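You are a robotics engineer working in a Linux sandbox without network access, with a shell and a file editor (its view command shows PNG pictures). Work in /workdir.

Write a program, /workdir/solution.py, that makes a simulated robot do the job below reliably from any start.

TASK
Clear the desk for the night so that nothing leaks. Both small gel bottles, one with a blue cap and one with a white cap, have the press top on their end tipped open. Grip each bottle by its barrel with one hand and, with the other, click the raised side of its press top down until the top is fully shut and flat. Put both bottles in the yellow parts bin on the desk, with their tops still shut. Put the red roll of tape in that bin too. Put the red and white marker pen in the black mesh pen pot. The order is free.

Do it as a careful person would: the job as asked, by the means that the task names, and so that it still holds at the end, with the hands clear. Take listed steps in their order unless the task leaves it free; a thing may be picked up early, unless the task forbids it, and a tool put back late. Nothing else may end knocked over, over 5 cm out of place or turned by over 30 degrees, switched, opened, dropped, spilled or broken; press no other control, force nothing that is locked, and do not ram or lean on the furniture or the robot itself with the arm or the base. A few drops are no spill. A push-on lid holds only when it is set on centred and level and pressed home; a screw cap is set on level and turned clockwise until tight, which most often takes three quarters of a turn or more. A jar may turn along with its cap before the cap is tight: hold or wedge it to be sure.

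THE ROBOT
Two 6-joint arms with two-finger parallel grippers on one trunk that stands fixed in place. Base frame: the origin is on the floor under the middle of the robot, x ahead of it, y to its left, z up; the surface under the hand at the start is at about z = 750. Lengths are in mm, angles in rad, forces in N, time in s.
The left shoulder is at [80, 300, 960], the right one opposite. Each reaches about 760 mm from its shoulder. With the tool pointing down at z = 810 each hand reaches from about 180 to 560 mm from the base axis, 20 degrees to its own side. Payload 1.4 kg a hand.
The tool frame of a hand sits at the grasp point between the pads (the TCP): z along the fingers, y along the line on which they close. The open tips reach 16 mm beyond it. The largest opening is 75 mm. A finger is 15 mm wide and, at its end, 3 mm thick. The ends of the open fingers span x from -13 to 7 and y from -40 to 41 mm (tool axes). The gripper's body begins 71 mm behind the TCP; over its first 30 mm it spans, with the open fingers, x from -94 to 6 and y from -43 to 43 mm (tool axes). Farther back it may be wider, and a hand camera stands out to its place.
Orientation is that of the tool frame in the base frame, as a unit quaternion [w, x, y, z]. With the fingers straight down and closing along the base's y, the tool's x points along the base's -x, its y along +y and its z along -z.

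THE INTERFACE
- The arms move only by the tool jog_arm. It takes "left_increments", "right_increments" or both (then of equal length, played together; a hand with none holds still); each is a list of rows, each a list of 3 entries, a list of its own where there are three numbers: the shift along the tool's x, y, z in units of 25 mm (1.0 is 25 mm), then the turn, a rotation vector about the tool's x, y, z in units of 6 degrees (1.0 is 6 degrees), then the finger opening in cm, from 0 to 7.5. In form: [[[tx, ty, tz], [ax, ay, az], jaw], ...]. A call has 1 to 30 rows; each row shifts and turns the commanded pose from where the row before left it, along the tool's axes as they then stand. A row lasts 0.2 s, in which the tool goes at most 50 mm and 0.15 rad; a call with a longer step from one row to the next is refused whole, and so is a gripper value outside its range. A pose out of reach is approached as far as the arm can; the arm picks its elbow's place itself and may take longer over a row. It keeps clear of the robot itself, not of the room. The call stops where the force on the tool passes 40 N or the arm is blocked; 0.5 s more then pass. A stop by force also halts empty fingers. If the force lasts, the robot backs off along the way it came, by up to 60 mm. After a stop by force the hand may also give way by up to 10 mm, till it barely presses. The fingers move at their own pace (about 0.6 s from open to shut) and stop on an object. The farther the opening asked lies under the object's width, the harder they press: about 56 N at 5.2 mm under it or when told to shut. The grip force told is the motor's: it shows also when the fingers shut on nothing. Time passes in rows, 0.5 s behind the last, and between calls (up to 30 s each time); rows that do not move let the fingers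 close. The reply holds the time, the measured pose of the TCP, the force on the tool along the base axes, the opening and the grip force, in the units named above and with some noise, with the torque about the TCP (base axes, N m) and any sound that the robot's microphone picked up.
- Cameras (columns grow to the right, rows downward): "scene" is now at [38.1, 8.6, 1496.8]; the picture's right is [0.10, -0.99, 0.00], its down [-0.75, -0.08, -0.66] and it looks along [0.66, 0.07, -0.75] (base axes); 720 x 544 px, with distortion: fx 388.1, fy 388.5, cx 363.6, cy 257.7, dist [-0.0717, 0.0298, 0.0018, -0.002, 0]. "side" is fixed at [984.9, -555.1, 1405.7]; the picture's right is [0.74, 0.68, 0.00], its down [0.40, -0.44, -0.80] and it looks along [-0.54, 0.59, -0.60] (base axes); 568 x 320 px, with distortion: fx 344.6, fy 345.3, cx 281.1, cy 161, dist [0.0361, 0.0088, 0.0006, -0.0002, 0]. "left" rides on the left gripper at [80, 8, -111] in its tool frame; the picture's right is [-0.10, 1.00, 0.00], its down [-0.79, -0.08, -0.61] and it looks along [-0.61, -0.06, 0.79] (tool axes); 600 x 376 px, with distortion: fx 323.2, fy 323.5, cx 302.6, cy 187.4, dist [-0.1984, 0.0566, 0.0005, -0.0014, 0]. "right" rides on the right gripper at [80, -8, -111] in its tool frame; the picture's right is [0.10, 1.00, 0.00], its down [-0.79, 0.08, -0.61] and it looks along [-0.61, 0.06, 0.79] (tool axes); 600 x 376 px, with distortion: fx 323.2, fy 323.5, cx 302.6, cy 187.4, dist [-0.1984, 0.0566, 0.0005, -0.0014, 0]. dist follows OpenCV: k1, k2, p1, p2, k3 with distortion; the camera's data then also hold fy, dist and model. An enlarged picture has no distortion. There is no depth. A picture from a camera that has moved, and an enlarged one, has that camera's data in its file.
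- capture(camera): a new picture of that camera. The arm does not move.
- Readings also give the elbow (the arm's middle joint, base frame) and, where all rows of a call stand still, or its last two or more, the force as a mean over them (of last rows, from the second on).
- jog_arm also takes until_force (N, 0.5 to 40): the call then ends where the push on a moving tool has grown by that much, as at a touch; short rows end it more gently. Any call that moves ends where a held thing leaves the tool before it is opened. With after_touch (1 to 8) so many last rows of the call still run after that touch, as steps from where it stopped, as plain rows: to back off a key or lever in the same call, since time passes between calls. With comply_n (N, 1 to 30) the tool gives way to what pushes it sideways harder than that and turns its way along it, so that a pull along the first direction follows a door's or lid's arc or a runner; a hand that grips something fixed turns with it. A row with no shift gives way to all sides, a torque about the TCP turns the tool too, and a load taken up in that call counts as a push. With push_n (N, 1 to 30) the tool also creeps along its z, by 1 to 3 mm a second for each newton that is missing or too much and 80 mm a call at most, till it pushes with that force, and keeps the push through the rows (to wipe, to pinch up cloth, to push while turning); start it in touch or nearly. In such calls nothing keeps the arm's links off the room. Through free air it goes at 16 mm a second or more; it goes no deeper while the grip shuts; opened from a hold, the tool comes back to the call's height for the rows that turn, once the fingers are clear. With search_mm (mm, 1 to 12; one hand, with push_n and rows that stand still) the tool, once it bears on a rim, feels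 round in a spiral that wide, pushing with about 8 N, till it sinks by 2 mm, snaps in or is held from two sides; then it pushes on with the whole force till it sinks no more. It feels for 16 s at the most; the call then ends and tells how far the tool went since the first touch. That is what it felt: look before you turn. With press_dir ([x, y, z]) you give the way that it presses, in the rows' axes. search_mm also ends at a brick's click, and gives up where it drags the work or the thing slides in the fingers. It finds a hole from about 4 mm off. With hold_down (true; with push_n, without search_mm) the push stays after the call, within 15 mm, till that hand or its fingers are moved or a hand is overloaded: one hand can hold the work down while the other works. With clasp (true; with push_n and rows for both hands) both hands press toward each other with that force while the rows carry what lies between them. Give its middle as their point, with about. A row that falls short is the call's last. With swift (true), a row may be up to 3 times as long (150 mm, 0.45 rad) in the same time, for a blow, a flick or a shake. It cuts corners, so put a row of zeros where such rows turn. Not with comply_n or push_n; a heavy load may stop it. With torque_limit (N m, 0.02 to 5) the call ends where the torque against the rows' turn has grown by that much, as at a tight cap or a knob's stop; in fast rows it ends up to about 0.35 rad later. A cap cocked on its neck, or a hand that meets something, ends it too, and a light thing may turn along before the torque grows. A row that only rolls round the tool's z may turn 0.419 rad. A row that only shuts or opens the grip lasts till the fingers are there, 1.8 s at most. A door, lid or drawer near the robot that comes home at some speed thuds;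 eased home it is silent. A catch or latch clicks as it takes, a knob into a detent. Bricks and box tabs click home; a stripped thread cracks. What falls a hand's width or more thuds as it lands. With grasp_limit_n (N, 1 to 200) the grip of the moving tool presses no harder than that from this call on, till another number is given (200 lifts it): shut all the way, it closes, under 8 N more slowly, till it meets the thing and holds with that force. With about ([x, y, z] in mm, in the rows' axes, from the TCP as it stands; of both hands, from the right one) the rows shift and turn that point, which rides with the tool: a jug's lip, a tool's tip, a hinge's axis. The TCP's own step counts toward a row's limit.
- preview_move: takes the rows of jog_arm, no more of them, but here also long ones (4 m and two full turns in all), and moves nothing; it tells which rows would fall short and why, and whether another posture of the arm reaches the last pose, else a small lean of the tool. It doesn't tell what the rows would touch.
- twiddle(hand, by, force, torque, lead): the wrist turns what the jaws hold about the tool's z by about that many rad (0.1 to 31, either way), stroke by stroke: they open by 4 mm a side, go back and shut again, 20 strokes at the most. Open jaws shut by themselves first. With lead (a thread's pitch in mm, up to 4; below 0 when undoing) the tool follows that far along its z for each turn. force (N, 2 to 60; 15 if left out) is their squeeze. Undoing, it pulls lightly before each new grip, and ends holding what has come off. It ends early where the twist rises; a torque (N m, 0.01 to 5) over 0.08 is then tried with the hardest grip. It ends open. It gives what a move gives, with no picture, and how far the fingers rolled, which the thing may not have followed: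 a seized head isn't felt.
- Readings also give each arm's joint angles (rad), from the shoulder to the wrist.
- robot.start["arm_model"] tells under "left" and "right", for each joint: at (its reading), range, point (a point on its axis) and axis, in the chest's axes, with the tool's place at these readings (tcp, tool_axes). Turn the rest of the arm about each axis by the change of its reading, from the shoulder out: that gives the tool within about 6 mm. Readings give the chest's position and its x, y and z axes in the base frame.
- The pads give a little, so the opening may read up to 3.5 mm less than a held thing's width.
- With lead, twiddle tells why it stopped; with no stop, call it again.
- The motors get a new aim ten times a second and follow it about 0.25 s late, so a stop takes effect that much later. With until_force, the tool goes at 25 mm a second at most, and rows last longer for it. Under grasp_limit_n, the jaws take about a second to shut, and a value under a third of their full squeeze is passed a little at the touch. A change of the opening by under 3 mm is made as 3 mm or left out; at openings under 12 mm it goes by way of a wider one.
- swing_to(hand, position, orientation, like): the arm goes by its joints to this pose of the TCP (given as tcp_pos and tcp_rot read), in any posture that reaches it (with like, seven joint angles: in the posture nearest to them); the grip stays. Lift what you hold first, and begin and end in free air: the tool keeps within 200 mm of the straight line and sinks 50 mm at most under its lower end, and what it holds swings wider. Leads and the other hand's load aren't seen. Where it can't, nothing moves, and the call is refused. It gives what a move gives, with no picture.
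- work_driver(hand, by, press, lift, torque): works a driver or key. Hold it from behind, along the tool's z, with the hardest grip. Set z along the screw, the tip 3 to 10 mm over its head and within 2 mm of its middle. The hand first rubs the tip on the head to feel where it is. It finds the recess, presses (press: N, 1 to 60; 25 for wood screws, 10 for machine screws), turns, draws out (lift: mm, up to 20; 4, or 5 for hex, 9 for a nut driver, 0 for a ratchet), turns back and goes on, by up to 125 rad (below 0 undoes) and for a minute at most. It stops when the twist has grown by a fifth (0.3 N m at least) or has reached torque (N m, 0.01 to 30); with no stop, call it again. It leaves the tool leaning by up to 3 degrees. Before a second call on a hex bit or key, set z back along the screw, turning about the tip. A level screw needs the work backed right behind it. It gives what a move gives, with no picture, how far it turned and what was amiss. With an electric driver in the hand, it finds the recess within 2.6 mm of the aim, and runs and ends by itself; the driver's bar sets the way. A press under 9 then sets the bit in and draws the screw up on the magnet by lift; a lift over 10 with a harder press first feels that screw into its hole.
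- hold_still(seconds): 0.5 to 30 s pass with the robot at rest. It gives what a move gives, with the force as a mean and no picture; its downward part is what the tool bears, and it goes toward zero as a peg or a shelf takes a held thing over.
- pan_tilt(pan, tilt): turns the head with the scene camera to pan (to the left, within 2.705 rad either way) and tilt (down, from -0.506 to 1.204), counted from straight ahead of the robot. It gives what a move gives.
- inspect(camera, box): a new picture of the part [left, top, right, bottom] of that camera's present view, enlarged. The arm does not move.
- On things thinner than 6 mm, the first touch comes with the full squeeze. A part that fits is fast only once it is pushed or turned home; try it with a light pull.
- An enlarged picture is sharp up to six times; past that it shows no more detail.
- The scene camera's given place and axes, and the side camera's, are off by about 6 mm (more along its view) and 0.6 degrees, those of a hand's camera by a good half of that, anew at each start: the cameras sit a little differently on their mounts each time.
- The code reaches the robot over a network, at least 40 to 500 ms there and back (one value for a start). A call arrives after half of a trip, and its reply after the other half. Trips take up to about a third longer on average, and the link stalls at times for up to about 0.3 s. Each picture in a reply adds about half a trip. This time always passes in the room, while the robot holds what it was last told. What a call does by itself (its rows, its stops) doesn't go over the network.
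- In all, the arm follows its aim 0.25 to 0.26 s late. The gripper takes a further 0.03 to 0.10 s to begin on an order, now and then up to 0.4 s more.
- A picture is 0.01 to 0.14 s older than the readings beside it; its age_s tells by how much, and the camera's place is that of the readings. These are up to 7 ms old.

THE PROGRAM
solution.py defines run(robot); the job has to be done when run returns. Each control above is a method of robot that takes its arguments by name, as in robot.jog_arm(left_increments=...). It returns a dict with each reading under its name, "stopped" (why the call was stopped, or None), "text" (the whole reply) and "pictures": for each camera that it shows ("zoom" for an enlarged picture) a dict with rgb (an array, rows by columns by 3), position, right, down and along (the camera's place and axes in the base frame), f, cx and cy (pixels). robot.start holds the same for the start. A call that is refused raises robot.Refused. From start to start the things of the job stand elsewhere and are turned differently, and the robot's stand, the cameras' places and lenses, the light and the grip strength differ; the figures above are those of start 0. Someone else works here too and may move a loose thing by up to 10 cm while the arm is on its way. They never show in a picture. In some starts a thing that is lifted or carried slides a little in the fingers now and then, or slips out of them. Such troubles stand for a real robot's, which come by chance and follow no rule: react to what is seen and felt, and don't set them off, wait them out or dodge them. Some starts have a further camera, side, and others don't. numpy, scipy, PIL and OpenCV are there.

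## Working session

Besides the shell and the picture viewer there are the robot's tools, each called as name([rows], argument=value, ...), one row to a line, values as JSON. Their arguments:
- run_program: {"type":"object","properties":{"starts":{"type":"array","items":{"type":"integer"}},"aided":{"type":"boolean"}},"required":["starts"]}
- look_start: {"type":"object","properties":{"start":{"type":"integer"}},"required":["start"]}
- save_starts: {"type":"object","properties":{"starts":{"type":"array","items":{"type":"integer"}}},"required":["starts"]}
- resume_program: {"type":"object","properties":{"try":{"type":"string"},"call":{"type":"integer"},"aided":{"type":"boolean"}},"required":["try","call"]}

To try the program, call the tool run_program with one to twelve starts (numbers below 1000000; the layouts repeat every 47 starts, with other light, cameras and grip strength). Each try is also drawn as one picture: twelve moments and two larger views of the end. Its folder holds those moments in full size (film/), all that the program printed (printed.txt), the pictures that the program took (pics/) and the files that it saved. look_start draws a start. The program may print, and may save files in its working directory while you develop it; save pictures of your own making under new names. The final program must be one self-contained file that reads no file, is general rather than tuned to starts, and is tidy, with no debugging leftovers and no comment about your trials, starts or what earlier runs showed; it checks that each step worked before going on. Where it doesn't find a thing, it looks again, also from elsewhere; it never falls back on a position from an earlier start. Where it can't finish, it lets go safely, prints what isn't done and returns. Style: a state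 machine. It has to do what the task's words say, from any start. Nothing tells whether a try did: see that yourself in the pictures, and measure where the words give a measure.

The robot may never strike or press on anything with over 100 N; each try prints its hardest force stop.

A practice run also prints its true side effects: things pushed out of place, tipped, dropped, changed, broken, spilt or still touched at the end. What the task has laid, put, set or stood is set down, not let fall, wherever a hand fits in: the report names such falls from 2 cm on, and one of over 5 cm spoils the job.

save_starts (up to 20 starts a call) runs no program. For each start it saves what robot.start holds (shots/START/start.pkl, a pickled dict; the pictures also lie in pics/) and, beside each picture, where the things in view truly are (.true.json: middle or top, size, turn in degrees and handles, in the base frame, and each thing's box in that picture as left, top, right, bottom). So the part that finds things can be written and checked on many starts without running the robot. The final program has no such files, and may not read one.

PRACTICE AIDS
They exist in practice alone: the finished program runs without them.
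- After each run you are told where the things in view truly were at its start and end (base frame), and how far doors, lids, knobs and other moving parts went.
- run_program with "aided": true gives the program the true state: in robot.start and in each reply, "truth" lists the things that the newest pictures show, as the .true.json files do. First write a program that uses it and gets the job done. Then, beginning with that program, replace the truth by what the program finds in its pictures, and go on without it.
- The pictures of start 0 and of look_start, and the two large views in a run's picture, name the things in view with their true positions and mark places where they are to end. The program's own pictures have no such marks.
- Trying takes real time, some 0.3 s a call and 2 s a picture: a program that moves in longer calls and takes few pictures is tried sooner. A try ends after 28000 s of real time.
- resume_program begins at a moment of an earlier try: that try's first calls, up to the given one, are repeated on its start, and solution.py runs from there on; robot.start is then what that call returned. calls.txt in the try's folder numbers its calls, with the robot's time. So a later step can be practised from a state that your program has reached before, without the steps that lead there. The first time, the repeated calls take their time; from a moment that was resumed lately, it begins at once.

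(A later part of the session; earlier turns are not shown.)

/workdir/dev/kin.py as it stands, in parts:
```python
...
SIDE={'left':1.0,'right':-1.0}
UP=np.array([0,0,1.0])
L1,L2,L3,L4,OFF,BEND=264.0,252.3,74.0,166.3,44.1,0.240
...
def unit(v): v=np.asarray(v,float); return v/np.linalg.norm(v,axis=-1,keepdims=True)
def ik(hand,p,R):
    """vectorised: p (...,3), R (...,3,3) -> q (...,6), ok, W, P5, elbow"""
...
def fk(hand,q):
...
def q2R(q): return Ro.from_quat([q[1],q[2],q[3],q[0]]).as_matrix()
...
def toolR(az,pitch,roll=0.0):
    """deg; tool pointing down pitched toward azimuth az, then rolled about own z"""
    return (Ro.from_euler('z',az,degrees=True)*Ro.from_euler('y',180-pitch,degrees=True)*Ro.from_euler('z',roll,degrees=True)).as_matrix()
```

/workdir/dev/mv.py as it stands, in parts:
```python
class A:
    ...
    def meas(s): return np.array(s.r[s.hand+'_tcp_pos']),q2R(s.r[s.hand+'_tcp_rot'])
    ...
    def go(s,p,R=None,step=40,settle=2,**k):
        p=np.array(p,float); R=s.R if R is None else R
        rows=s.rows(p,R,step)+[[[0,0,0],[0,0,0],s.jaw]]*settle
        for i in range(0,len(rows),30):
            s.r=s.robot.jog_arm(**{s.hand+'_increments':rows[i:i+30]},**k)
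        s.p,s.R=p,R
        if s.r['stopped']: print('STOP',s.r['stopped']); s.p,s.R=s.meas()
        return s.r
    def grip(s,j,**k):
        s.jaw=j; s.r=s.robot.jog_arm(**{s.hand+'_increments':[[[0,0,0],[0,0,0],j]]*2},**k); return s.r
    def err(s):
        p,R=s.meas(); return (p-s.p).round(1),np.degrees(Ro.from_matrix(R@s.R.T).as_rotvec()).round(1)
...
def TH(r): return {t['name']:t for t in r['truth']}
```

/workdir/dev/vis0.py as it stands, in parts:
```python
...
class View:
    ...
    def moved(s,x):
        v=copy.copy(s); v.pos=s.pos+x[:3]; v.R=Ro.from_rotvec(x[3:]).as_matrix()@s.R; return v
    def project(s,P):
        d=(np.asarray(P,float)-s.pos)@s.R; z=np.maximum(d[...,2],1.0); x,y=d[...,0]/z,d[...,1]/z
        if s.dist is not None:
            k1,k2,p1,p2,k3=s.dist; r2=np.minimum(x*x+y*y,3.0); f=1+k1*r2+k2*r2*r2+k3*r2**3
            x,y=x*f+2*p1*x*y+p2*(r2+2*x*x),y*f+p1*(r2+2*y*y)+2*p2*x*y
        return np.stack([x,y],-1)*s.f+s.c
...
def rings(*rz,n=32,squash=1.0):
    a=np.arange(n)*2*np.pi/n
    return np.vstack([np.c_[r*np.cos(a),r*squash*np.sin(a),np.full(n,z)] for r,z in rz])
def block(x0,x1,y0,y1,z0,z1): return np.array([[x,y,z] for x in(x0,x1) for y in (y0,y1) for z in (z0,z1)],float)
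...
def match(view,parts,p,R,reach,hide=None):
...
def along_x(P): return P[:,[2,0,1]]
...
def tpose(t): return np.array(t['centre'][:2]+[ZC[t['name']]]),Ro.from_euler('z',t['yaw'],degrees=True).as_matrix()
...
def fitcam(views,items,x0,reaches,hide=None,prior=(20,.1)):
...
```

View /workdir/view/a.png

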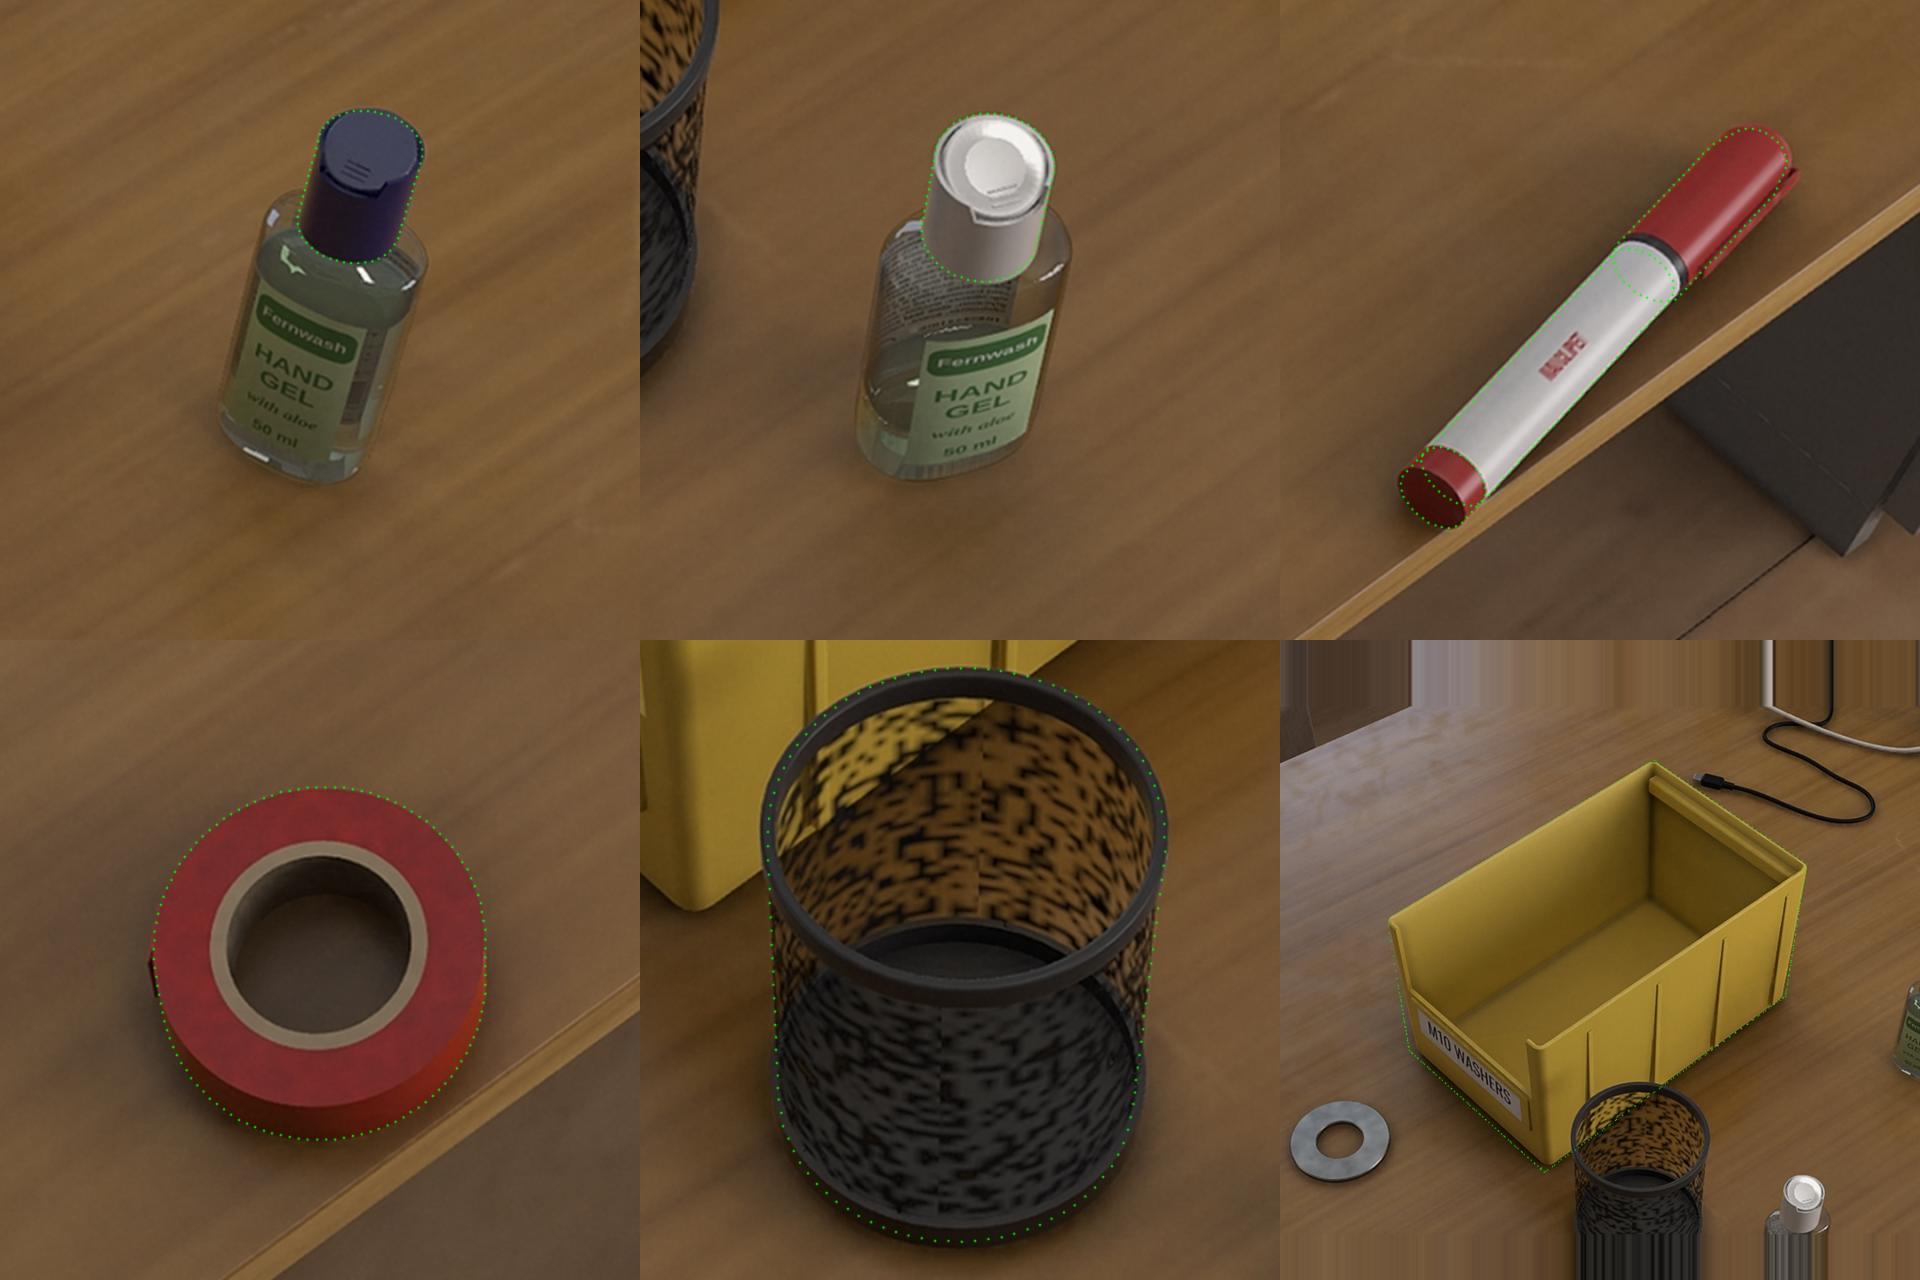

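```bash
cd /workdir/dev; cat > t2.py <<'E'
from vis0 import *
np.set_printoptions(precision=1,suppress=True,linewidth=200)
def handparts(jaw):
    out=[]
    for s in (1,-1):
        out.append(np.array([[x,s*(jaw/2+t*k),z] for z,x0,t in ((16,-6,3),(-46,-94,36),(-58,-94,36)) for x in (7,x0) for k in (0,1)],float))
    out.append(block(-94,6,-60,60,-80,-56)); return out
def handmask(v,p,R,jaw,grow):
    m=np.zeros((v.h,v.w),np.uint8)
    for P in handparts(jaw): cv2.fillConvexPoly(m,cv2.convexHull(v.project(P@R.T+p).astype(np.int32)),1)
    return cv2.dilate(m,np.ones((grow,grow))).astype(np.float32)
def models(d):
    capr,capz0,capz1,potr0,potr1,potz,bx0,bx1,byb0,byb1,byf0,byf1,bz,bf,tr,th,mr,mc=d
    def side(s): return np.array([[s*(bx-k),y,z] for bx,ys,z in((bx0,(-byf0,byb0),-62.5),(bx1,(-byf1,byb1),bz)) for y in ys for k in (0,3)])
    back=np.array([[s*bx,y-k,z] for bx,y,z in((bx0,byb0,-62.5),(bx1,byb1,bz)) for s in(1,-1) for k in (0,3)])
    front=np.array([[s*bx,-y+k,z] for bx,y,z in((bx0,byf0,-62.5),((bx0+bx1)/2,(byf0+byf1)/2,bf)) for s in(1,-1) for k in (0,3)])
    cap=rings((capr,capz0),(capr,capz1))
    return {'insulating tape':[(rings((tr,-9.5),(tr,th)),'red')],'pen pot':[(rings((potr0,-49),(potr0,-42),(potr1,potz-6),(potr1,potz)),'dark')],
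     'hand gel bottle':[(cap,'blue')],'nearly empty gel bottle':[(cap,'white')],
     'marker pen':[(along_x(rings((mc,20),(mc,62),(mc-2,67.5))),'red'),(along_x(rings((mr,-59),(mr,17))),'white'),(along_x(rings((mr,-67.5),(mr,-59))),'red')],
     'parts bin':[(side(1),'yellow'),(side(-1),'yellow'),(back,'yellow'),(front,'yellow'),(block(-bx0,bx0,-byf0,byb0,-62.5,-58),'yellow')]}
d0=np.array([11.5,32,57,40,40,49,69,73,114,117,114,117,62.5,3,31,9.5,8.5,9])
if __name__=='__main__':
  M=models(d0); recs=[]
  for n in (3,12,43):
    D=pickle.load(open(f'/workdir/runs/008_start{n}/data.pkl','rb'))
    for o in D['hand']:
        h=o['hand']; p=np.array(o['read'][h+'_tcp_pos']); R=q2R(o['read'][h+'_tcp_rot']); v=View(o['pic']); hide=handmask(v,p,R,75,17)
        th=dict(D['truth']); th.update(o['truth'])
        its=[(M[k],*tpose(th[k])) for k in M if (lambda d:d[2]>60 and np.hypot(d[0],d[1])<1.3*d[2])((tpose(th[k])[0]-v.pos)@v.R)]
        if len(its)<3: continue
        best=None
        for tr in range(7):
            w=np.random.default_rng(tr).normal(0,.035,3)*(tr>0); x0=np.r_[np.cross(w,v.pos-p),w]
            x,q,N=fitcam([v],[its],x0,[25,15,10,6,4,3],hide,prior=(8,.1))
            if best is None or q>best[1]: best=(x,q,N)
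            if q>.6: break
        x,q,N=best
        dR=Ro.from_rotvec(x[3:]).as_matrix(); pt=v.pos+x[:3]+dR@(p-v.pos); qq=np.delete(o['read'][h+'_joint angles'],2)
        if q>.45:
            recs.append(dict(n=n,h=h,q=qq,p=p,R=R,x=x,dp=pt-p,qual=q,N=N,o=o,th=th))
            print(n,h[0],len(its),'%.2f'%q,'q',np.degrees(qq).round().astype(int),'dTCP',pt-p,'tool',R.T@(pt-p),'rot',np.degrees(x[3:]),'tool',np.degrees(R.T@x[3:]))
  pickle.dump(recs,open('recs.pkl','wb'))
E
time python3 t2.py
```

```text
3 l 3 0.73 q [  33   22  109    0   94 -105] dTCP [  6.6  15.2 -10.9] tool [ 12.9 -13.6   6.5] rot [-2.4  6.7  1.8] tool [ 3.9 -3.5 -5.1]
3 l 6 0.95 q [  28   23   94   56  111 -113] dTCP [4.2 7.5 2.6] tool [ 8.4 -3.   0.7] rot [1.6 2.8 1.6] tool [ 3.4 -1.1 -0.4]
3 l 6 0.73 q [ -5  43  52  76  99 -57] dTCP [-5.6 -2.   3.6] tool [ 2.1 -4.8 -4.6] rot [0.8 2.1 2.7] tool [ 1.2  2.4 -2.2]
3 l 5 0.88 q [26 28 91 30 91 74] dTCP [ 1.3  8.3 -6.6] tool [-6.2  7.5  4.5] rot [2.3 1.4 2.9] tool [-3.  -2.  -1.6]
3 l 3 0.68 q [ 34  30  82  37  92 -41] dTCP [ 2.2 15.1 -1.1] tool [13.9  6.2 -2. ] rot [1.6 3.3 2.6] tool [ 1.8  3.4 -2.4]
3 l 6 0.81 q [ 18  38  63  70  80 100] dTCP [ 4.3  7.9 -5.5] tool [-9.5 -2.3  4.1] rot [2.6 3.  2.7] tool [-2.8 -2.5 -3. ]
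3 l 4 0.73 q [ 36  24  92  73 100 -58] dTCP [  5.6 -11.5  10.7] tool [ -8.4   5.9 -13.2] rot [ 8.8 -0.5 -0.7] tool [0.1 8.8 0.3]
3 l 3 0.94 q [ 0 34 66 66 80 84] dTCP [ 3.3  3.4 -8.8] tool [-5.1 -0.6  8.6] rot [0.8 3.8 2.5] tool [-3.4 -1.  -2.9]
3 l 3 0.86 q [15 46 55 59 79 59] dTCP [ 7.8 10.4 -3.8] tool [-12.7   3.9   2.7] rot [1.6 4.5 3. ] tool [-4.3  1.  -3.6]
3 l 5 0.89 q [ 19  15 100  67  93 -80] dTCP [1.5 6.9 2.9] tool [ 7.2  0.3 -2.5] rot [2.3 2.3 2. ] tool [ 2.7  1.9 -1.9]
3 l 6 0.78 q [ 36  38  67  74  88 109] dTCP [ 6.3 10.5 -3.7] tool [-12.   -3.    3.2] rot [4.2 0.8 2.1] tool [-1.9 -3.8 -2.2]
3 r 6 0.86 q [19 24 88 50 77 -4] dTCP [-6.6 -2.   0.6] tool [ 6.3  1.3 -2.5] rot [-0.  -0.2 -0.7] tool [ 0.3 -0.3  0.6]
3 r 6 0.85 q [ 54  38  70  56 107 -44] dTCP [-1.9 -5.9 -2. ] tool [5.7 3.  0.8] rot [-0.7  0.5  0.5] tool [-0.6  0.4 -0.7]
3 r 6 0.95 q [31 41 62 75 77 10] dTCP [-5.  -2.2 -5.7] tool [ 5.5 -1.6  5.5] rot [ 1.4 -0.7  0.1] tool [-1.  -1.1 -0.3]
3 r 3 0.72 q [ 37  28  89  35  98 101] dTCP [-1.2  5.   5.6] tool [ 4.9  3.6 -4.6] rot [-2.5  0.2 -0. ] tool [ 1.2 -1.9 -1.1]
3 r 3 0.95 q [16 45 57 72 69 65] dTCP [ -5.5   0.5 -33.9] tool [ -6.  -11.7  31.7] rot [ 3.4 -5.6 -0.2] tool [-6.2 -1.  -2. ]
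3 r 6 0.76 q [30 39 74 59 57 67] dTCP [0.7 0.3 0.4] tool [-0.2  0.8 -0.3] rot [-1.2 -0.5 -0.4] tool [ 0.5 -1.2  0.3]
3 r 3 0.77 q [25 49 57 35 60 39] dTCP [-4.3  1.4 -0.6] tool [4.5 0.8 0.1] rot [-0.6 -0.4  0.3] tool [ 0.4 -0.  -0.7]
3 r 6 0.87 q [ 34  41  61  63 114 -48] dTCP [-7.4 -1.6  1.5] tool [ 3.4  5.6 -4. ] rot [-0.7 -0.  -0.7] tool [0.1 0.9 0.3]
3 r 6 0.70 q [  45   50   52   63  106 -108] dTCP [-1.3 -3.3 -0.8] tool [0.2 3.6 0.4] rot [-2.6 -0.  -0.4] tool [-2.2  1.3 -0.5]
12 l 4 0.86 q [ 33  45  63  40  86 -88] dTCP [-6.8  1.3 -7.9] tool [-2.1 -9.8  3.4] rot [-1.4  1.5  3.7] tool [ 0.2  0.3 -4.2]
12 l 6 0.77 q [  50   32   85   41  129 -100] dTCP [-5.4  3.1 -7.6] tool [-6.1 -7.3  2.5] rot [-1.5 -1.4  3.6] tool [ 0.7  1.3 -3.9]
12 l 4 0.68 q [27 43 56 70 94 66] dTCP [ 1.7 -1.9  1.4] tool [-0.2 -2.7 -1. ] rot [ 0.6 -0.3  5. ] tool [-1.  -1.3 -4.8]
12 l 5 0.84 q [ 10  47  49  59  87 -76] dTCP [-10.6  -9.  -14.8] tool [ -6.6 -16.2  10.3] rot [-2.2 -0.8  3.7] tool [-1.3 -0.6 -4.2]
12 l 6 0.81 q [  47   32   79   51  117 -112] dTCP [ -5.8   5.4 -10. ] tool [-7.5 -8.4  6.1] rot [-1.7 -1.   3.4] tool [ 0.1  0.6 -3.9]
12 l 6 0.77 q [ 20  36  68  72  82 -10] dTCP [-10.7   3.5  -0. ] tool [11.  -2.4 -0.8] rot [-0.8 -1.6  4.5] tool [-0.6 -2.3 -4.3]
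12 l 6 0.87 q [23 32 86 59 51 83] dTCP [ 3.2  1.1 -1.8] tool [-3.2 -2.   0.1] rot [2.3 2.7 4.3] tool [-0.2 -1.3 -5.4]
12 l 5 0.82 q [16 44 58 71 72 14] dTCP [-0.2 -0.9  4.3] tool [-0.1 -2.3 -3.7] rot [0.8 1.1 4.4] tool [-1.  -0.4 -4.5]
12 l 5 0.88 q [ 5 44 67 49 59 63] dTCP [ 4.5 -2.7 -1.8] tool [-1.5 -3.5  4. ] rot [1.3 1.7 4.6] tool [-0.8 -2.5 -4.3]
12 l 6 0.85 q [ 35  43  56  76  93 -55] dTCP [-6.4 -4.2 -3.1] tool [-4.1 -6.7  2.4] rot [ 1.3 -0.6  5.4] tool [-0.6  1.9 -5.2]
12 l 6 0.95 q [ 26  49  48  65  97 -97] dTCP [-6.3  1.4 -5. ] tool [-2.7 -7.3  2.6] rot [-1.5  0.5  4.4] tool [ 0.3 -0.2 -4.7]
12 l 6 0.78 q [ 38  45  58  65 102 -76] dTCP [-6.6 -0.6 -5.4] tool [-3.8 -7.   3.2] rot [ 0.4 -0.5  5. ] tool [ 0.4  1.9 -4.6]
12 r 5 0.78 q [  28   46   66   36  122 -108] dTCP [ 0.8  5.4 -7.4] tool [-7.9 -1.3  4.5] rot [0.1 0.3 1.1] tool [ 0.5 -0.6 -0.8]
12 r 6 0.84 q [  52   35   84   45  123 -108] dTCP [ -3.2   2.3 -10.4] tool [-9.2  0.1  6.1] rot [0.  0.8 1.1] tool [ 0.4 -0.9 -1. ]
12 r 6 0.82 q [  4  40  61  65  85 -49] dTCP [ 5.3  1.  -3.8] tool [-2.9 -3.   5.1] rot [ 2.4 -1.2  1.2] tool [-0.8 -2.8 -0.7]
12 r 6 0.70 q [31 50 53 70 56 49] dTCP [ 0.1 -8.9 -4.8] tool [-3.3 -9.5 -0.7] rot [ 1.3 -1.4  0.8] tool [-1.2 -0.3 -1.6]
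12 r 4 0.76 q [ 16  44  66  41  83 111] dTCP [-13.   -5.3  -6.8] tool [ -6.6 -14.   -1.3] rot [ 0.4 -2.7  1.8] tool [-2.1  1.4 -2.1]
12 r 6 0.75 q [25 35 78 57 74 81] dTCP [  0.1 -17.6  -2.5] tool [-14.4  -9.9  -3.4] rot [2.7 0.4 2.6] tool [-0.6  2.9 -2.3]
12 r 3 0.75 q [ 2 27 94 35 72 61] dTCP [-10.8  -7.4 -19.3] tool [ -0.8 -21.   10. ] rot [ 1.  -6.2  0.6] tool [-5.6 -1.9 -2.2]
12 r 6 0.89 q [22 50 56 56 45 74] dTCP [ 1.9 -9.7 -3.9] tool [-8.  -5.3 -4.6] rot [ 1.5 -0.4  1.2] tool [-0.5  1.5 -1.2]
12 r 5 0.74 q [ 7 50 56 53 49 86] dTCP [-3.5 -9.2 -1.8] tool [-6.2 -5.5 -5.7] rot [ 1.8 -1.1  1.3] tool [-0.8  1.9 -1.4]
12 r 6 0.68 q [  39   27   88   42  114 -102] dTCP [-3.1  4.9 -9.9] tool [-9.6  1.2  6.2] rot [0.3 0.  1.5] tool [ 0.9 -0.7 -1.1]
12 r 6 0.61 q [   5   35   73   49   88 -110] dTCP [ -4.1  14.4 -40.8] tool [-19.   13.1  36.8] rot [ 4.9 -2.7  2.2] tool [ 4.7 -3.8 -0.3]
43 l 5 0.93 q [  31   22  103   21  100 -104] dTCP [0.3 3.7 1.3] tool [ 3.4 -1.5 -1.3] rot [ 0.7  0.7 -1. ] tool [ 0.7 -0.5  1.1]
43 l 6 0.82 q [ 28  40  66  57  75 103] dTCP [-0.8  3.9  0.5] tool [-3.1  1.6 -1.9] rot [ 0.8 -0.3 -0.6] tool [-0.2 -0.7  0.7]
43 l 6 0.84 q [ 22  23  97  40  70 108] dTCP [-2.4  0.4  1.3] tool [ 0.5  2.  -1.7] rot [ 1.  -0.2 -0.5] tool [-0.2 -0.9  0.7]
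43 l 6 0.88 q [  4  34  72  45  92 -83] dTCP [-2.5  4.1  5.1] tool [ 4.   0.5 -5.7] rot [-0.9  1.  -1. ] tool [ 1.  -1.2  0.4]
43 l 6 0.90 q [17 46 61 57 58 66] dTCP [ 0.7  6.2 -1.4] tool [-4.6  3.7 -2.4] rot [-0.2 -0.4 -0.1] tool [ 0.3 -0.1  0.3]
43 l 6 0.86 q [ 33  32  78  70  90 -16] dTCP [ 0.8  3.6 -0.9] tool [2.2 3.  0.9] rot [-0.1 -0.3 -0.7] tool [-0.1 -0.3  0.7]
43 l 6 0.89 q [ 31  47  53  64 106 -70] dTCP [-0.  -1.   0.4] tool [-0.9  0.3 -0.5] rot [ 0.3  0.6 -1.1] tool [ 0.4 -0.2  1.2]
43 l 6 0.81 q [ 35  30  84  64 107 -41] dTCP [-1.9  0.9 -4.3] tool [ 0.7 -2.6  3.9] rot [-0.  -0.6  0.1] tool [-0.6 -0.1 -0.2]
43 l 6 0.90 q [ 24  45  55  65  81 109] dTCP [-0.2  3.7 -0.1] tool [-3.6  0.6 -0.8] rot [ 0.7 -0.3 -0.5] tool [ 0.1 -0.6  0.6]
43 l 3 1.05 q [ 28  42  60  79  98 -94] dTCP [2.5 2.9 0.4] tool [3.9 0.6 0.1] rot [-0.1  0.6 -0.6] tool [ 0.4 -0.4  0.7]
43 r 6 0.84 q [ 39  51  53  58 112 -93] dTCP [-8.9 -2.  -1.6] tool [-3.7  8.1 -2.5] rot [ 5.5 -1.2 -5.1] tool [ 2.  -1.7  7.1]
43 r 6 0.78 q [ 41  48  58  60 118 -98] dTCP [-9.3 -1.4 -2.6] tool [-5.8  7.6 -1.8] rot [ 5.2 -1.7 -5.4] tool [ 1.5 -1.2  7.4]
real	0m15.943s
user	0m14.900s
sys	0m1.264s
```

```bash
cd /workdir/dev; cat > t3.py <<'E'
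from t2 import *
recs=pickle.load(open('recs.pkl','rb'))
def joints(hand,q):
    s=SIDE[hand]; az=-s*q[0]
    e=np.array([math.cos(az),math.sin(az),0]); n=np.array([-math.sin(az),math.cos(az),0])
    def dirn(a): return e*math.sin(a)+UP*math.cos(a)
    B=np.array([60,300*s,960.0]); S=B+20*e
    E=S+L1*dirn(q[1]); W=E+L2*dirn(q[1]+q[2]-BEND); th=q[1]+q[2]+q[3]; P5=W+L3*dirn(th)
    p,R=fk(hand,q)
    pts=[B,S,E,W,P5,P5]; ax=[-s*UP,n,n,n,-s*dirn(th+np.pi/2)*-1,R[:,2]*-s]
    return pts,ax,p,R
def gtorque(hand,q):
    # d(potential)/dq by finite differences
    def U(q):
        pts,ax,p,R=joints(hand,q)
        return 9.81e-3*(1.3*(pts[1][2]+pts[2][2])/2+1.0*(pts[2][2]+pts[3][2])/2+0.45*(pts[3][2]+pts[4][2])/2+0.9*(p-95*R[:,2]-44*R[:,0])[2])
    return -np.array([(U(q+1e-4*np.eye(6)[i])-U(q))/1e-4 for i in range(6)])
groups=sorted({(r['n'],r['h']) for r in recs})
groups=[g for g in groups if sum((r['n'],r['h'])==g for r in recs)>5]
recs=[r for r in recs if (r['n'],r['h']) in groups]
for r in recs:
    r['qi']=ik(r['h'],r['p'],r['R'])[0]; r['tau']=gtorque(r['h'],r['qi']); r['v']=View(r['o']['pic']); r['z']=View(r['o']['zoom'])
    r['hide']=handmask(r['v'],r['p'],r['R'],75,17); r['zhide']=handmask(r['z'],r['p'],r['R'],75,41)
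def campose(r,g,c):
    p,R=fk(r['h'],r['qi']+g[:6]+c[:6]*r['tau']+c[6:12]*np.tanh(r['tau']/.15))
    v=r['v']; ct=r['R'].T@(v.pos-r['p'])+g[6:9]
    return np.r_[p+R@ct-v.pos,Ro.from_matrix(R@Ro.from_rotvec(g[9:12]).as_matrix()@r['R'].T).as_rotvec()]
G=len(groups); ps=np.r_[np.full(6,.05),np.full(3,3.),np.full(3,.005)]
def res0(X):
    out=[]
    for r in recs:
        k=groups.index((r['n'],r['h'])); d=campose(r,X[12*k:12*k+12],np.zeros(12))-r['x']; out.append(d/np.r_[3,3,3,.01,.01,.01]*min(1,r['N']/200))
    return np.r_[np.concatenate(out),X/np.tile(ps,G)]
X=least_squares(res0,np.zeros(12*G),loss='cauchy',x_scale=np.tile(ps,G)).x
pickle.dump((groups,X),open('X.pkl','wb'))
for k,g in enumerate(groups): print(g,np.degrees(X[12*k:12*k+6]),X[12*k+6:12*k+9],np.degrees(X[12*k+9:12*k+12]))
# full image based refinement, per group
M=models(d0)
for mode in (0,1):
  for k,g in enumerate(groups):
    rs=[r for r in recs if (r['n'],r['h'])==g]; Y=np.r_[X[12*k:12*k+12],np.zeros(12)]
    pr=np.r_[ps,np.full(6,.005 if mode else 1e-7),np.full(6,.01 if mode else 1e-7)]
    for reach in (10,6,4):
        MM=[]
        for r in rs:
            x=campose(r,Y[:12],Y[12:]); L=[]
            for v,hide,s in ((r['v'],r['hide'],1),(r['z'],r['zhide'],2)):
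                PP,NN,TT,WW=[],[],[],[]
                for nm in M:
                    p,R=tpose(r['th'][nm]); d=(p-v.pos)@v.R
                    if d[2]<60 or np.hypot(d[0],d[1])>1.3*d[2]: continue
                    Q,N,T,W,_=match(v.moved(x),M[nm],p,R,reach*s,hide); PP.append(Q@R.T+p);NN.append(N);TT.append(T);WW.append(W/s)
                L.append((v,np.vstack(PP),np.vstack(NN),np.vstack(TT),np.concatenate(WW)))
            MM.append((r,L))
        def res(Y):
            out=[]
            for r,L in MM:
                x=campose(r,Y[:12],Y[12:])
                for v,P,N,T,W in L: out.append(((v.moved(x).project(P)-T)*N).sum(1)*W)
            return np.r_[np.concatenate(out),3*Y/pr]
        s=least_squares(res,Y,loss='cauchy',x_scale=pr,max_nfev=8); Y=s.x
    print(mode,g,'med %.2f'%np.median(np.abs(s.fun)),np.degrees(Y[:6]),Y[6:9],np.degrees(Y[9:12]),*((np.degrees(Y[12:18]).round(2).tolist(),np.degrees(Y[18:])) if mode else ()))
    if mode==1: pickle.dump([(r['n'],r['h'],r['o'],r['th'],campose(r,Y[:12],Y[12:])) for r in rs],open(f'pose_{g[0]}{g[1]}.pkl','wb'))
E
time python3 t3.py
```

```text
(3, 'left') [-0.7  3.  -4.2  4.5  1.4  1.6] [ 1.  -0.  -0.4] [-0.  -0.4 -0. ]
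(3, 'right') [ 0.1 -0.2  0.4  0.1  0.6 -0.1] [ 3.1  1.4 -0.2] [-0.1 -0.2 -0. ]
(12, 'left') [ 0.5 -0.   0.9 -0.5  1.1  5.1] [-1.  -1.4  0.1] [-0.  -0.4  0. ]
(12, 'right') [-0.6 -0.5  2.3 -2.1 -1.7 -1.6] [-5.1 -2.3 -2.4] [0.1 0.2 0. ]
(43, 'left') [-0.2 -0.   0.1  0.2  0.  -0.9] [ 0.6  0.6 -0.7] [ 0.1 -0.4 -0. ]
0 (3, 'left') med 1.06 [-0.   2.2 -2.6  3.1  2.7  2.2] [ 5.2  0.1 -1.7] [ 0.1 -1.2  0. ]
0 (3, 'right') med 0.90 [-0.2 -0.1  0.6 -0.1  0.5 -0.1] [ 3.7  0.4 -0.7] [-0.9 -0.5 -0. ]
0 (12, 'left') med 1.02 [-0.2 -0.2  0.9 -0.4  0.4  4.9] [ 0.1 -1.9  1.7] [-0.  -0.7  0. ]
0 (12, 'right') med 1.11 [-0.9 -0.8  1.2 -0.5 -2.1 -1.6] [-7.6 -4.7  3.4] [0.1 0.  0. ]
0 (43, 'left') med 0.80 [-0.3 -0.4  1.1 -0.7 -0.  -1. ] [ 1.6  0.5 -0.8] [ 0.1 -0.6 -0. ]
1 (3, 'left') med 0.68 [-0.1  4.2 -9.9  4.8  2.5  2.3] [ 2.2 -2.5  7.2] [-0.6 -1.4  0. ] [-0.0, -0.23, 1.22, 1.44, -0.0, -0.0] [ 0.   0.  -0.  -0.9 -1.  -0. ]
1 (3, 'right') med 0.74 [-0.1 -4.   7.4 -1.4  0.5  0. ] [0.8 0.8 7.2] [-0.8  0.2 -0. ] [0.0, 0.19, -1.06, 2.32, 7.55, 0.0] [-0.  -0.   0.   0.1 -1.2  0. ]
1 (12, 'left') med 1.00 [-0.2 -0.4  0.3 -0.4  0.4  4.9] [-0.4 -1.7  4. ] [ 0.1 -0.6  0. ] [0.0, -0.02, 0.15, -0.06, 0.77, 0.0] [ 0.  -0.   0.   0.1  0.1  0. ]
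1 (12, 'right') med 0.89 [-0.8 -0.8  2.3  0.1 -1.9 -1.9] [-4.1 -6.  -0.7] [-0.1 -0.6  0. ] [-0.0, 0.01, 0.03, -0.83, 1.72, -0.0] [ 0.  -0.   0.  -1.9 -1.2 -0. ]
1 (43, 'left') med 0.78 [-0.2 -0.5  2.8 -0.2  0.1 -0.8] [0.9 0.4 0.5] [ 0.3 -0.9 -0. ] [-0.0, 0.01, -0.43, 0.0, 4.98, -0.0] [-0.  -0.   0.   0.2 -1.6 -0. ]
real	0m53.437s
user	1m11.009s
sys	0m4.500s
```

```bash
cd /workdir
cat > dev/e5.py <<'E'
import pickle
def run(robot):
    np.set_printoptions(precision=2,suppress=True)
    L,Rr=A(robot,'left'),A(robot,'right')
    th=TH(robot.start)
    L.go([380,250,1000])
    # beam probing
    for x in (100,150,170,190,210,230,250,270):
        p0=np.array([x,80,980.]); R=toolR(0,0,-60)
        s=A(robot,'left'); s.p,s.R=L.p,L.R
        rows=s.rows(p0,R,n=3); s.p,s.R=p0,R; rows+=s.rows(np.array([x,80,760.]),R,n=22)
        print(x,robot.preview_move(left_increments=rows)['text'][:150])
    rng=np.random.default_rng(1); log=[]
    for base,R in (([450,200,1000],toolR(0,30)),([730,250,980],toolR(0,65))):
        L.go(base,R)
        for i in range(25):
            d=rng.normal(0,1,3)*rng.choice([1.5,4,15]); R2=Ro.from_rotvec(rng.normal(0,.01,3)).as_matrix()@L.R
            L.go(np.array(base)+np.clip(L.p+d-base,-20,20),R2,settle=int(rng.choice([0,2])))
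            log.append((ik('left',L.p,L.R)[0],np.delete(L.r['left_joint angles'],2),L.err()[0]))
            if i%5==0:
                L.r=robot.hold_still(seconds=1); log.append((ik('left',L.p,L.R)[0],np.delete(L.r['left_joint angles'],2),L.err()[0]))
    pickle.dump(log,open('fr.pkl','wb'))
    b=th['parts bin']; c=np.array(b['centre']); Rb=Ro.from_euler('z',b['yaw'],degrees=True).as_matrix()
    g=c+Rb@np.array([-72,60,0]); g[2]=866; R=toolR(b['yaw']-90,58)
    print(ik('left',g,R))
    def tb():
        t=TH(robot.capture(camera='left')).get('parts bin'); return t and (t['centre'],t['yaw'],t['tilt'],t['foot_top_z'])
    L.jaw=4; L.go(g+[-10,0,50],R); L.go(g+[0,0,-4],step=10); print(L.meas()[0],g,tb())
    r=L.grip(0); print(r['left_grip_width'],r['left_gripper_force'],r['left_force'],tb())
    for d in ([0,0,8],[-50,0,0],[-50,-30,0]):
        r=L.go(L.p+d,step=10); print(L.meas()[0],L.err(),r['left_mean force'],tb())
    r=L.go(L.p,toolR(b['yaw']-110,58),step=10); print(L.meas()[0],L.err(),r['left_mean force'],tb())
    r=L.go(L.p+[0,0,30],step=5); print(L.meas()[0],L.err(),r['left_mean force'],tb())
    r=L.go(L.p+[0,0,-36],step=5); print(L.meas()[0],L.err(),r['left_mean force'],tb())
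    r=L.go(g,R,step=10); print(L.meas()[0],L.err(),r['left_mean force'],tb())
    L.grip(4); L.go(g+[-10,0,60])
    print(L.go(L.p+[100,0,0])['text'][:300])
E
cat dev/kin.py dev/mv.py dev/e5.py > solution.py
```

```text
(no output)
```

run_program(starts=[1], aided=true)

```text
start 1: the program ran to its end; ended at 102 s after 93 calls; force stops 0; side effects: none; picture: runs/009_start1/film.png
truly, at the start (base frame, mm): hand gel bottle middle [649.0, -68.0, 794.0], turned -81.0 degrees; blue press top middle [649.0, -68.0, 850.0], turned to 20.0 degrees (shut 0.0, open 20.0); parts bin middle [781.0, 249.0, 812.0], turned 93.0 degrees; nearly empty gel bottle middle [554.0, 38.0, 794.0], turned 31.0 degrees; white press top middle [554.0, 38.0, 850.0], turned to 20.0 degrees (shut 0.0, open 20.0); insulating tape middle [309.0, 268.0, 759.0], turned -160.0 degrees; marker pen middle [427.0, 139.0, 759.0], turned 110.0 degrees; pen pot middle [479.0, 348.0, 799.0], turned -145.0 degrees; rechargeable battery middle [359.0, 400.0, 778.0], turned 140.0 degrees; rechargeable battery middle [385.0, 426.0, 778.0], turned 29.0 degrees; rechargeable battery middle [334.0, 426.0, 778.0], turned 103.0 degrees; rechargeable battery middle [359.0, 451.0, 778.0], turned -8.0 degrees; battery rack middle [346.0, 438.0, 761.0], turned -45.0 degrees; rechargeable battery middle [308.0, 451.0, 778.0], turned 66.0 degrees; rechargeable battery middle [334.0, 477.0, 778.0], turned -45.0 degrees; test button middle [442.0, 491.0, 786.0], slid to -0.0 (shut 0.0, open 2.0)
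truly, at the end (base frame, mm): hand gel bottle middle [649.0, -68.0, 794.0], turned -81.0 degrees; blue press top middle [649.0, -68.0, 850.0], turned to 20.0 degrees (shut 0.0, open 20.0); parts bin middle [782.0, 244.0, 812.0], turned 91.0 degrees; nearly empty gel bottle middle [554.0, 38.0, 794.0], turned 31.0 degrees; white press top middle [554.0, 38.0, 850.0], turned to 20.0 degrees (shut 0.0, open 20.0); insulating tape middle [309.0, 268.0, 759.0], turned -160.0 degrees; marker pen middle [427.0, 139.0, 759.0], turned 110.0 degrees; pen pot middle [479.0, 348.0, 799.0], turned -145.0 degrees; white gel bottle cap middle [554.0, 38.0, 836.0], turned 31.0 degrees; small usb plug middle [927.0, 103.0, 753.0], turned -13.0 degrees; gel bottle cap middle [649.0, -68.0, 836.0], turned -81.0 degrees; audio lead middle [1024.0, 30.0, 759.0]; adapter lead middle [1052.0, 33.0, 769.0]; large steel washer middle [532.0, 430.0, 752.0], turned -45.0 degrees
truly, parts that move: blue press top turns from 0 (shut) to 20 (open) degrees: 20 at the start, 20 to 20 on the way, 20 at the end; white press top turns from 0 (shut) to 20 (open) degrees: 20 at the start, 20 to 20 on the way, 20 at the end; test button slides from 0 (shut) to 2 (open) mm: -0 at the start, -0 to -0 on the way, -0 at the end; battery tester lid turns from 0 (shut) to 125 (open) degrees: -0 at the start, -0 to -0 on the way, -0 at the end
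100 left hand would fall short: row 3, 4, 5, 6, 7, 8, 9, 10, 11, 12, 13, 14, 15, 16, 17, 18, 19, 20, 21, 22, 23, 24, 25 (row 3: joint 6 at its end (1 is a
150 left hand would fall short: row 14, 15, 16, 17, 18, 19, 20, 21, 22, 23, 24, 25 (row 14: the arm would meet the robot's body; short by 6.0 mm and 0.0 r
170 left hand would fall short: row 14, 15, 16, 17, 18, 19, 20, 21, 22, 23, 24, 25 (row 14: the arm would meet the robot's body; short by 7.0 mm and 0.0 r
190 left hand would fall short: row 14, 15, 16, 17, 18, 19, 20, 21, 22, 23, 24, 25 (row 14: the arm would meet the robot's body; short by 7.0 mm and 0.0 r
210 left hand would fall short: row 18, 19, 20, 21, 22, 23, 24, 25 (row 18: the arm would meet the robot's body; short by 4.0 mm and 0.0 rad; no clear pos
230 every row is in reach
250 every row is in reach
270 every row is in reach
(array([0.24, 1.09, 0.92, 0.14, 1.82, 0.16]), np.float64(486.44916867108816))
[724.4 173.2 868.4] [724.85 173.96 866.  ] ([781.0, 249.0, 812.0], 93.0, 0, [750.0, 875.0])
3.0 49.7 [-1.6, -0.4, 2.0] ([782.0, 253.0, 813.0], 92.0, 1, [750.0, 876.0])
[725.3 176.3 871.3] (array([0.4, 2.3, 1.3]), array([ 1.9, -0.5, -0.1])) [-2.47, 0.29, -0.48] ([782.0, 253.0, 814.0], 92.0, 1, [750.0, 877.0])
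[678.8 178.  871.4] (array([3.9, 4. , 1.4]), array([ 2.1, -0.5, -0.6])) [8.07, -1.47, -0.29] ([737.0, 256.0, 814.0], 91.0, 1, [750.0, 878.0])
[629.6 150.7 870.7] (array([4.7, 6.7, 0.7]), array([ 2.3, -0.5,  0.2])) [7.31, -1.71, -0.98] ([687.0, 230.0, 814.0], 93.0, 1, [750.0, 877.0])
[629.4 151.8 868.7] (array([ 4.5,  7.8, -1.3]), array([ 2.1, -0.8,  2.1])) [3.27, -0.54, -0.52] ([705.0, 209.0, 813.0], 75.0, 1, [750.0, 876.0])
[621.5 150.2 879.8] (array([ -3.4,   6.2, -20.2]), array([1.7, 1.6, 1.1])) [-0.32, 0.32, -4.57] ([695.0, 205.0, 819.0], 74.0, 3, [750.0, 889.0])
[626.5 148.1 871.8] (array([1.6, 4.1, 7.8]), array([ 1. , -0.4,  1. ])) [0.57, -0.16, 2.99] ([702.0, 202.0, 815.0], 74.0, 2, [750.0, 880.0])
[724.4 171.2 873.9] (array([-0.5, -2.8,  7.9]), array([ 1.1, -0.5, -1. ])) [-10.67, 1.83, 1.36] ([782.0, 244.0, 815.0], 91.0, 2, [750.0, 881.0])
clock: 102.1
left_tcp_pos: [741.0, 171.6, 922.1]
left_tcp_rot: [0.479, -0.022, 0.877, 0.014]
left_force: [2.0, -1.3, 1.7]
left_ft_torque: [-0.04, 0.09, 0.04]
left_grip_width: 39.8
left_gripper_force: 0.0
left_joint angles: [0.234, 1.29, 0.0, 0.293, 0.578, 1.813, 0.154]
left_elbow: [325.9, 235.9, 103
```

```bash
cd /workdir/dev
cat > t4.py <<'E'
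from t2 import *
np.set_printoptions(precision=1,suppress=True,linewidth=200)
log=pickle.load(open('../runs/009_start1/fr.pkl','rb'))
C=np.array([l[0] for l in log]);Q=np.array([l[1] for l in log]);E=(Q-C)*1000
for a,b in ((0,30),(30,60)):
    print('mean',E[a:b].mean(0),'min',E[a:b].min(0),'max',E[a:b].max(0))
for i in list(range(1,14))+list(range(32,44)): print(((C[i]-C[i-1])*1000).round().astype(int),'->',((Q[i]-Q[i-1])*1000).round().astype(int),'err',E[i].round().astype(int),log[i][2])
D=pickle.load(open('../runs/008_start12/data.pkl','rb')); x=pickle.load(open('../runs/008_start12/x.pkl','rb')); v=View(D['scene'][0][1]).moved(x)
xs,ys=np.meshgrid(np.arange(300,-50,-1.),np.arange(500,-500,-1.),indexing='ij')
uv=v.project(np.stack([xs,ys,0*xs+850],-1)).astype(np.float32); im=cv2.remap(v.rgb,uv[...,0],uv[...,1],1)[...,::-1].copy()
for k in range(0,350,50): cv2.line(im,(0,k),(1000,k),(0,200,0)); cv2.putText(im,str(300-k),(0,k+12),0,.4,(0,0,255))
for k in range(0,1000,100): cv2.line(im,(k,0),(k,350),(0,200,0)); cv2.putText(im,str(500-k),(k,25),0,.4,(0,0,255))
# label unwrap
import glob
out=[]
for nm in ('hand gel bottle','nearly empty gel bottle'):
    a,z=np.meshgrid(np.radians(np.arange(-180,180,.72)),np.arange(62,-48,-.25))
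    e=2/2.6
    P=np.stack([19*np.sign(np.cos(a))*np.abs(np.cos(a))**e,12.5*np.sign(np.sin(a))*np.abs(np.sin(a))**e,z],-1)
    P[z>32,:2]=11.5*np.stack([np.cos(a),np.sin(a)],-1)[z>32]
    Nn=unit(np.stack([np.cos(a)/19,np.sin(a)/12.5,0*z],-1)); acc=np.zeros(P.shape);ww=np.zeros(a.shape)+1e-6
    vs=[]
    for n in (3,12,43):
        D=pickle.load(open(f'../runs/008_start{n}/data.pkl','rb')); x=pickle.load(open(f'../runs/008_start{n}/x.pkl','rb'))
        vs+=[(View(s[1]).moved(x),D['truth'][nm]) for s in D['scene'] if s[0]==nm]
    for f in glob.glob('pose_*.pkl'): vs+=[(View(o['zoom']).moved(x),th[nm]) for n,h,o,th,x in pickle.load(open(f,'rb')) if o['name']==nm]
    for v,t in vs:
        p,R=tpose(t); W=P@R.T+p; w=np.maximum((unit(v.pos-W)*(Nn@R.T)).sum(-1),0)**6; uv=v.project(W).astype(np.float32)
        acc+=cv2.remap(v.rgb,uv[...,0],uv[...,1],1)*w[...,None]; ww+=w
    o=np.clip(acc/ww[...,None]*1.4,0,255).astype(np.uint8)[...,::-1].copy()
    for k in range(-40,61,20): cv2.putText(o,str(k),(0,int((62-k)*4)),0,.4,(0,0,255)); cv2.line(o,(20,int((62-k)*4)),(40,int((62-k)*4)),(0,0,255))
    for k in range(-150,180,30): cv2.putText(o,str(k),(int((k+180)/.72)-8,432),0,.35,(0,255,255))
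    out.append(o)
cv2.imwrite('../view/a.png',np.vstack([im,np.hstack(out)]))
E
python3 t4.py
```

```text
mean [1.5 0.6 1.  1.5 2.4 1.8] min [ -3.7 -18.8 -14.5  -9.2  -6.9  -6.3] max [ 6.7 13.9 15.6 15.6 12.6  8.8]
mean [-1.7  2.1  4.5  0.5 -0.2  0.2] min [ -8.2 -24.6 -12.7 -16.8 -10.7  -5.7] max [ 3.3 16.8 25.5 19.1  9.9  6.9]
[0 0 0 0 0 0] -> [0 0 0 0 0 0] err [ 0  5  2 -1  2  0] [ 0.   0.1 -2.6]
[-17  23 -44  12  -3 -20] -> [-18  16 -45  13   0 -16] err [-1 -3  1  0  5  4] [0.4 0.4 1.8]
[ -8 -13  17  -8 -10  -3] -> [ -5  -2   2  -2 -14  -5] err [  2   9 -15   6   1   3] [ 2.  -0.7  1.3]
[ -6 -17 -20  31 -21   0] -> [ -5 -12   3  17 -14  -5] err [ 3 14  8 -8  8 -2] [ 0.8 -0.2 -7.4]
[ -3  22 -33  31  -6   7] -> [ -2   1 -37  33  -3   6] err [ 5 -7  5 -6 10 -3] [-0.1 -0.3  1.9]
[  5  -3  33 -43   2  -4] -> [  2   2  27 -31  -2   0] err [ 2 -3 -2  6  6  1] [-0.9  0.5  1.7]
[0 0 0 0 0 0] -> [0 0 0 0 0 0] err [ 2 -3 -2  6  6  1] [-0.9  0.5  1.6]
[40  5  0 -7 24 39] -> [40  0  1 -5 12 37] err [ 2 -8 -1  7 -6 -1] [-2.2 -1.2  2.8]
[-10  17 -11  -1 -16 -15] -> [ -7  12   0  -4 -10  -9] err [  5 -13   9   4   1   5] [-3.8 -1.5  2. ]
[ -3  15   1 -14  -7 -12] -> [ -5   9   0 -17  -2 -10] err [  4 -19   9   1   5   6] [-3.1 -0.7  4.6]
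[  9 -80 131 -64  16   4] -> [  5 -56 122 -58   9   0] err [ 0  5  0  7 -1  2] [-1.8  0.1 -3.2]
[ -1  27 -23   4  -2  -4] -> [ 0  7 -7 -3  0  0] err [  0 -15  16   0   0   5] [-4.   0.6  0.5]
[0 0 0 0 0 0] -> [ 0  0 -1  0  0  0] err [  0 -15  15   0   0   5] [-3.9  0.5  0.6]
[-13 -13  18  -6 -29  -5] -> [ -5  -1  18 -14 -18  -7] err [ 0 -6 13 -6  4  3] [-1.   0.4  0.1]
[ -6   2 -22  19 -32  15] -> [ -3   0 -11  14 -30   7] err [  3  -8  24 -11   5  -5] [-2.2 -0.2 -3.3]
[  -1   52 -121   91   -3  -20] -> [  -2   35 -120   85   -5   -9] err [  2 -25  25 -17   4   6] [-1.3 -0.6  9.2]
[  8   3   1 -13  13 -15] -> [  3  12 -18   0   7 -14] err [ -3 -16   6  -4  -2   7] [-0.8  1.4  8. ]
[ 16  10   4 -26  10   5] -> [ 12  16  -3 -12   7  -1] err [ -7 -10   0  10  -6   1] [-1.   3.3  5.8]
[0 0 0 0 0 0] -> [ 0  0  2 -5 -2  0] err [ -7 -10   2   5  -8   1] [-0.5  3.1  6.2]
[  6 -23  42 -22   7  -5] -> [  4  -4  36 -21   4  -2] err [ -8   9  -5   6 -11   4] [-0.1  3.2 -4.9]
[ -1 -25  73 -56  -2  11] -> [  2 -17  84 -60   0   2] err [-6 17  6  2 -9 -5] [ -1.1   3.3 -14.4]
[  2   0  22 -36  11   0] -> [  3  -4  21 -31  17   1] err [-5 13  5  7 -3 -4] [ -1.4   2.8 -11.8]
[  6 -26  60 -49  24   6] -> [  5 -24  54 -51  16   7] err [ -6  15  -1   5 -10  -3] [ -0.5   2.1 -11. ]
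[ 1 -8 13 -9  2 -3] -> [  2 -13  25 -17   9   0] err [-4  9 11 -4 -3  1] [ -0.8   2.1 -10.7]
[0 0 0 0 0 0] -> [ 0  2  0  0 -2  0] err [-4 11 11 -4 -5  1] [ -0.8   2.  -11.1]
```

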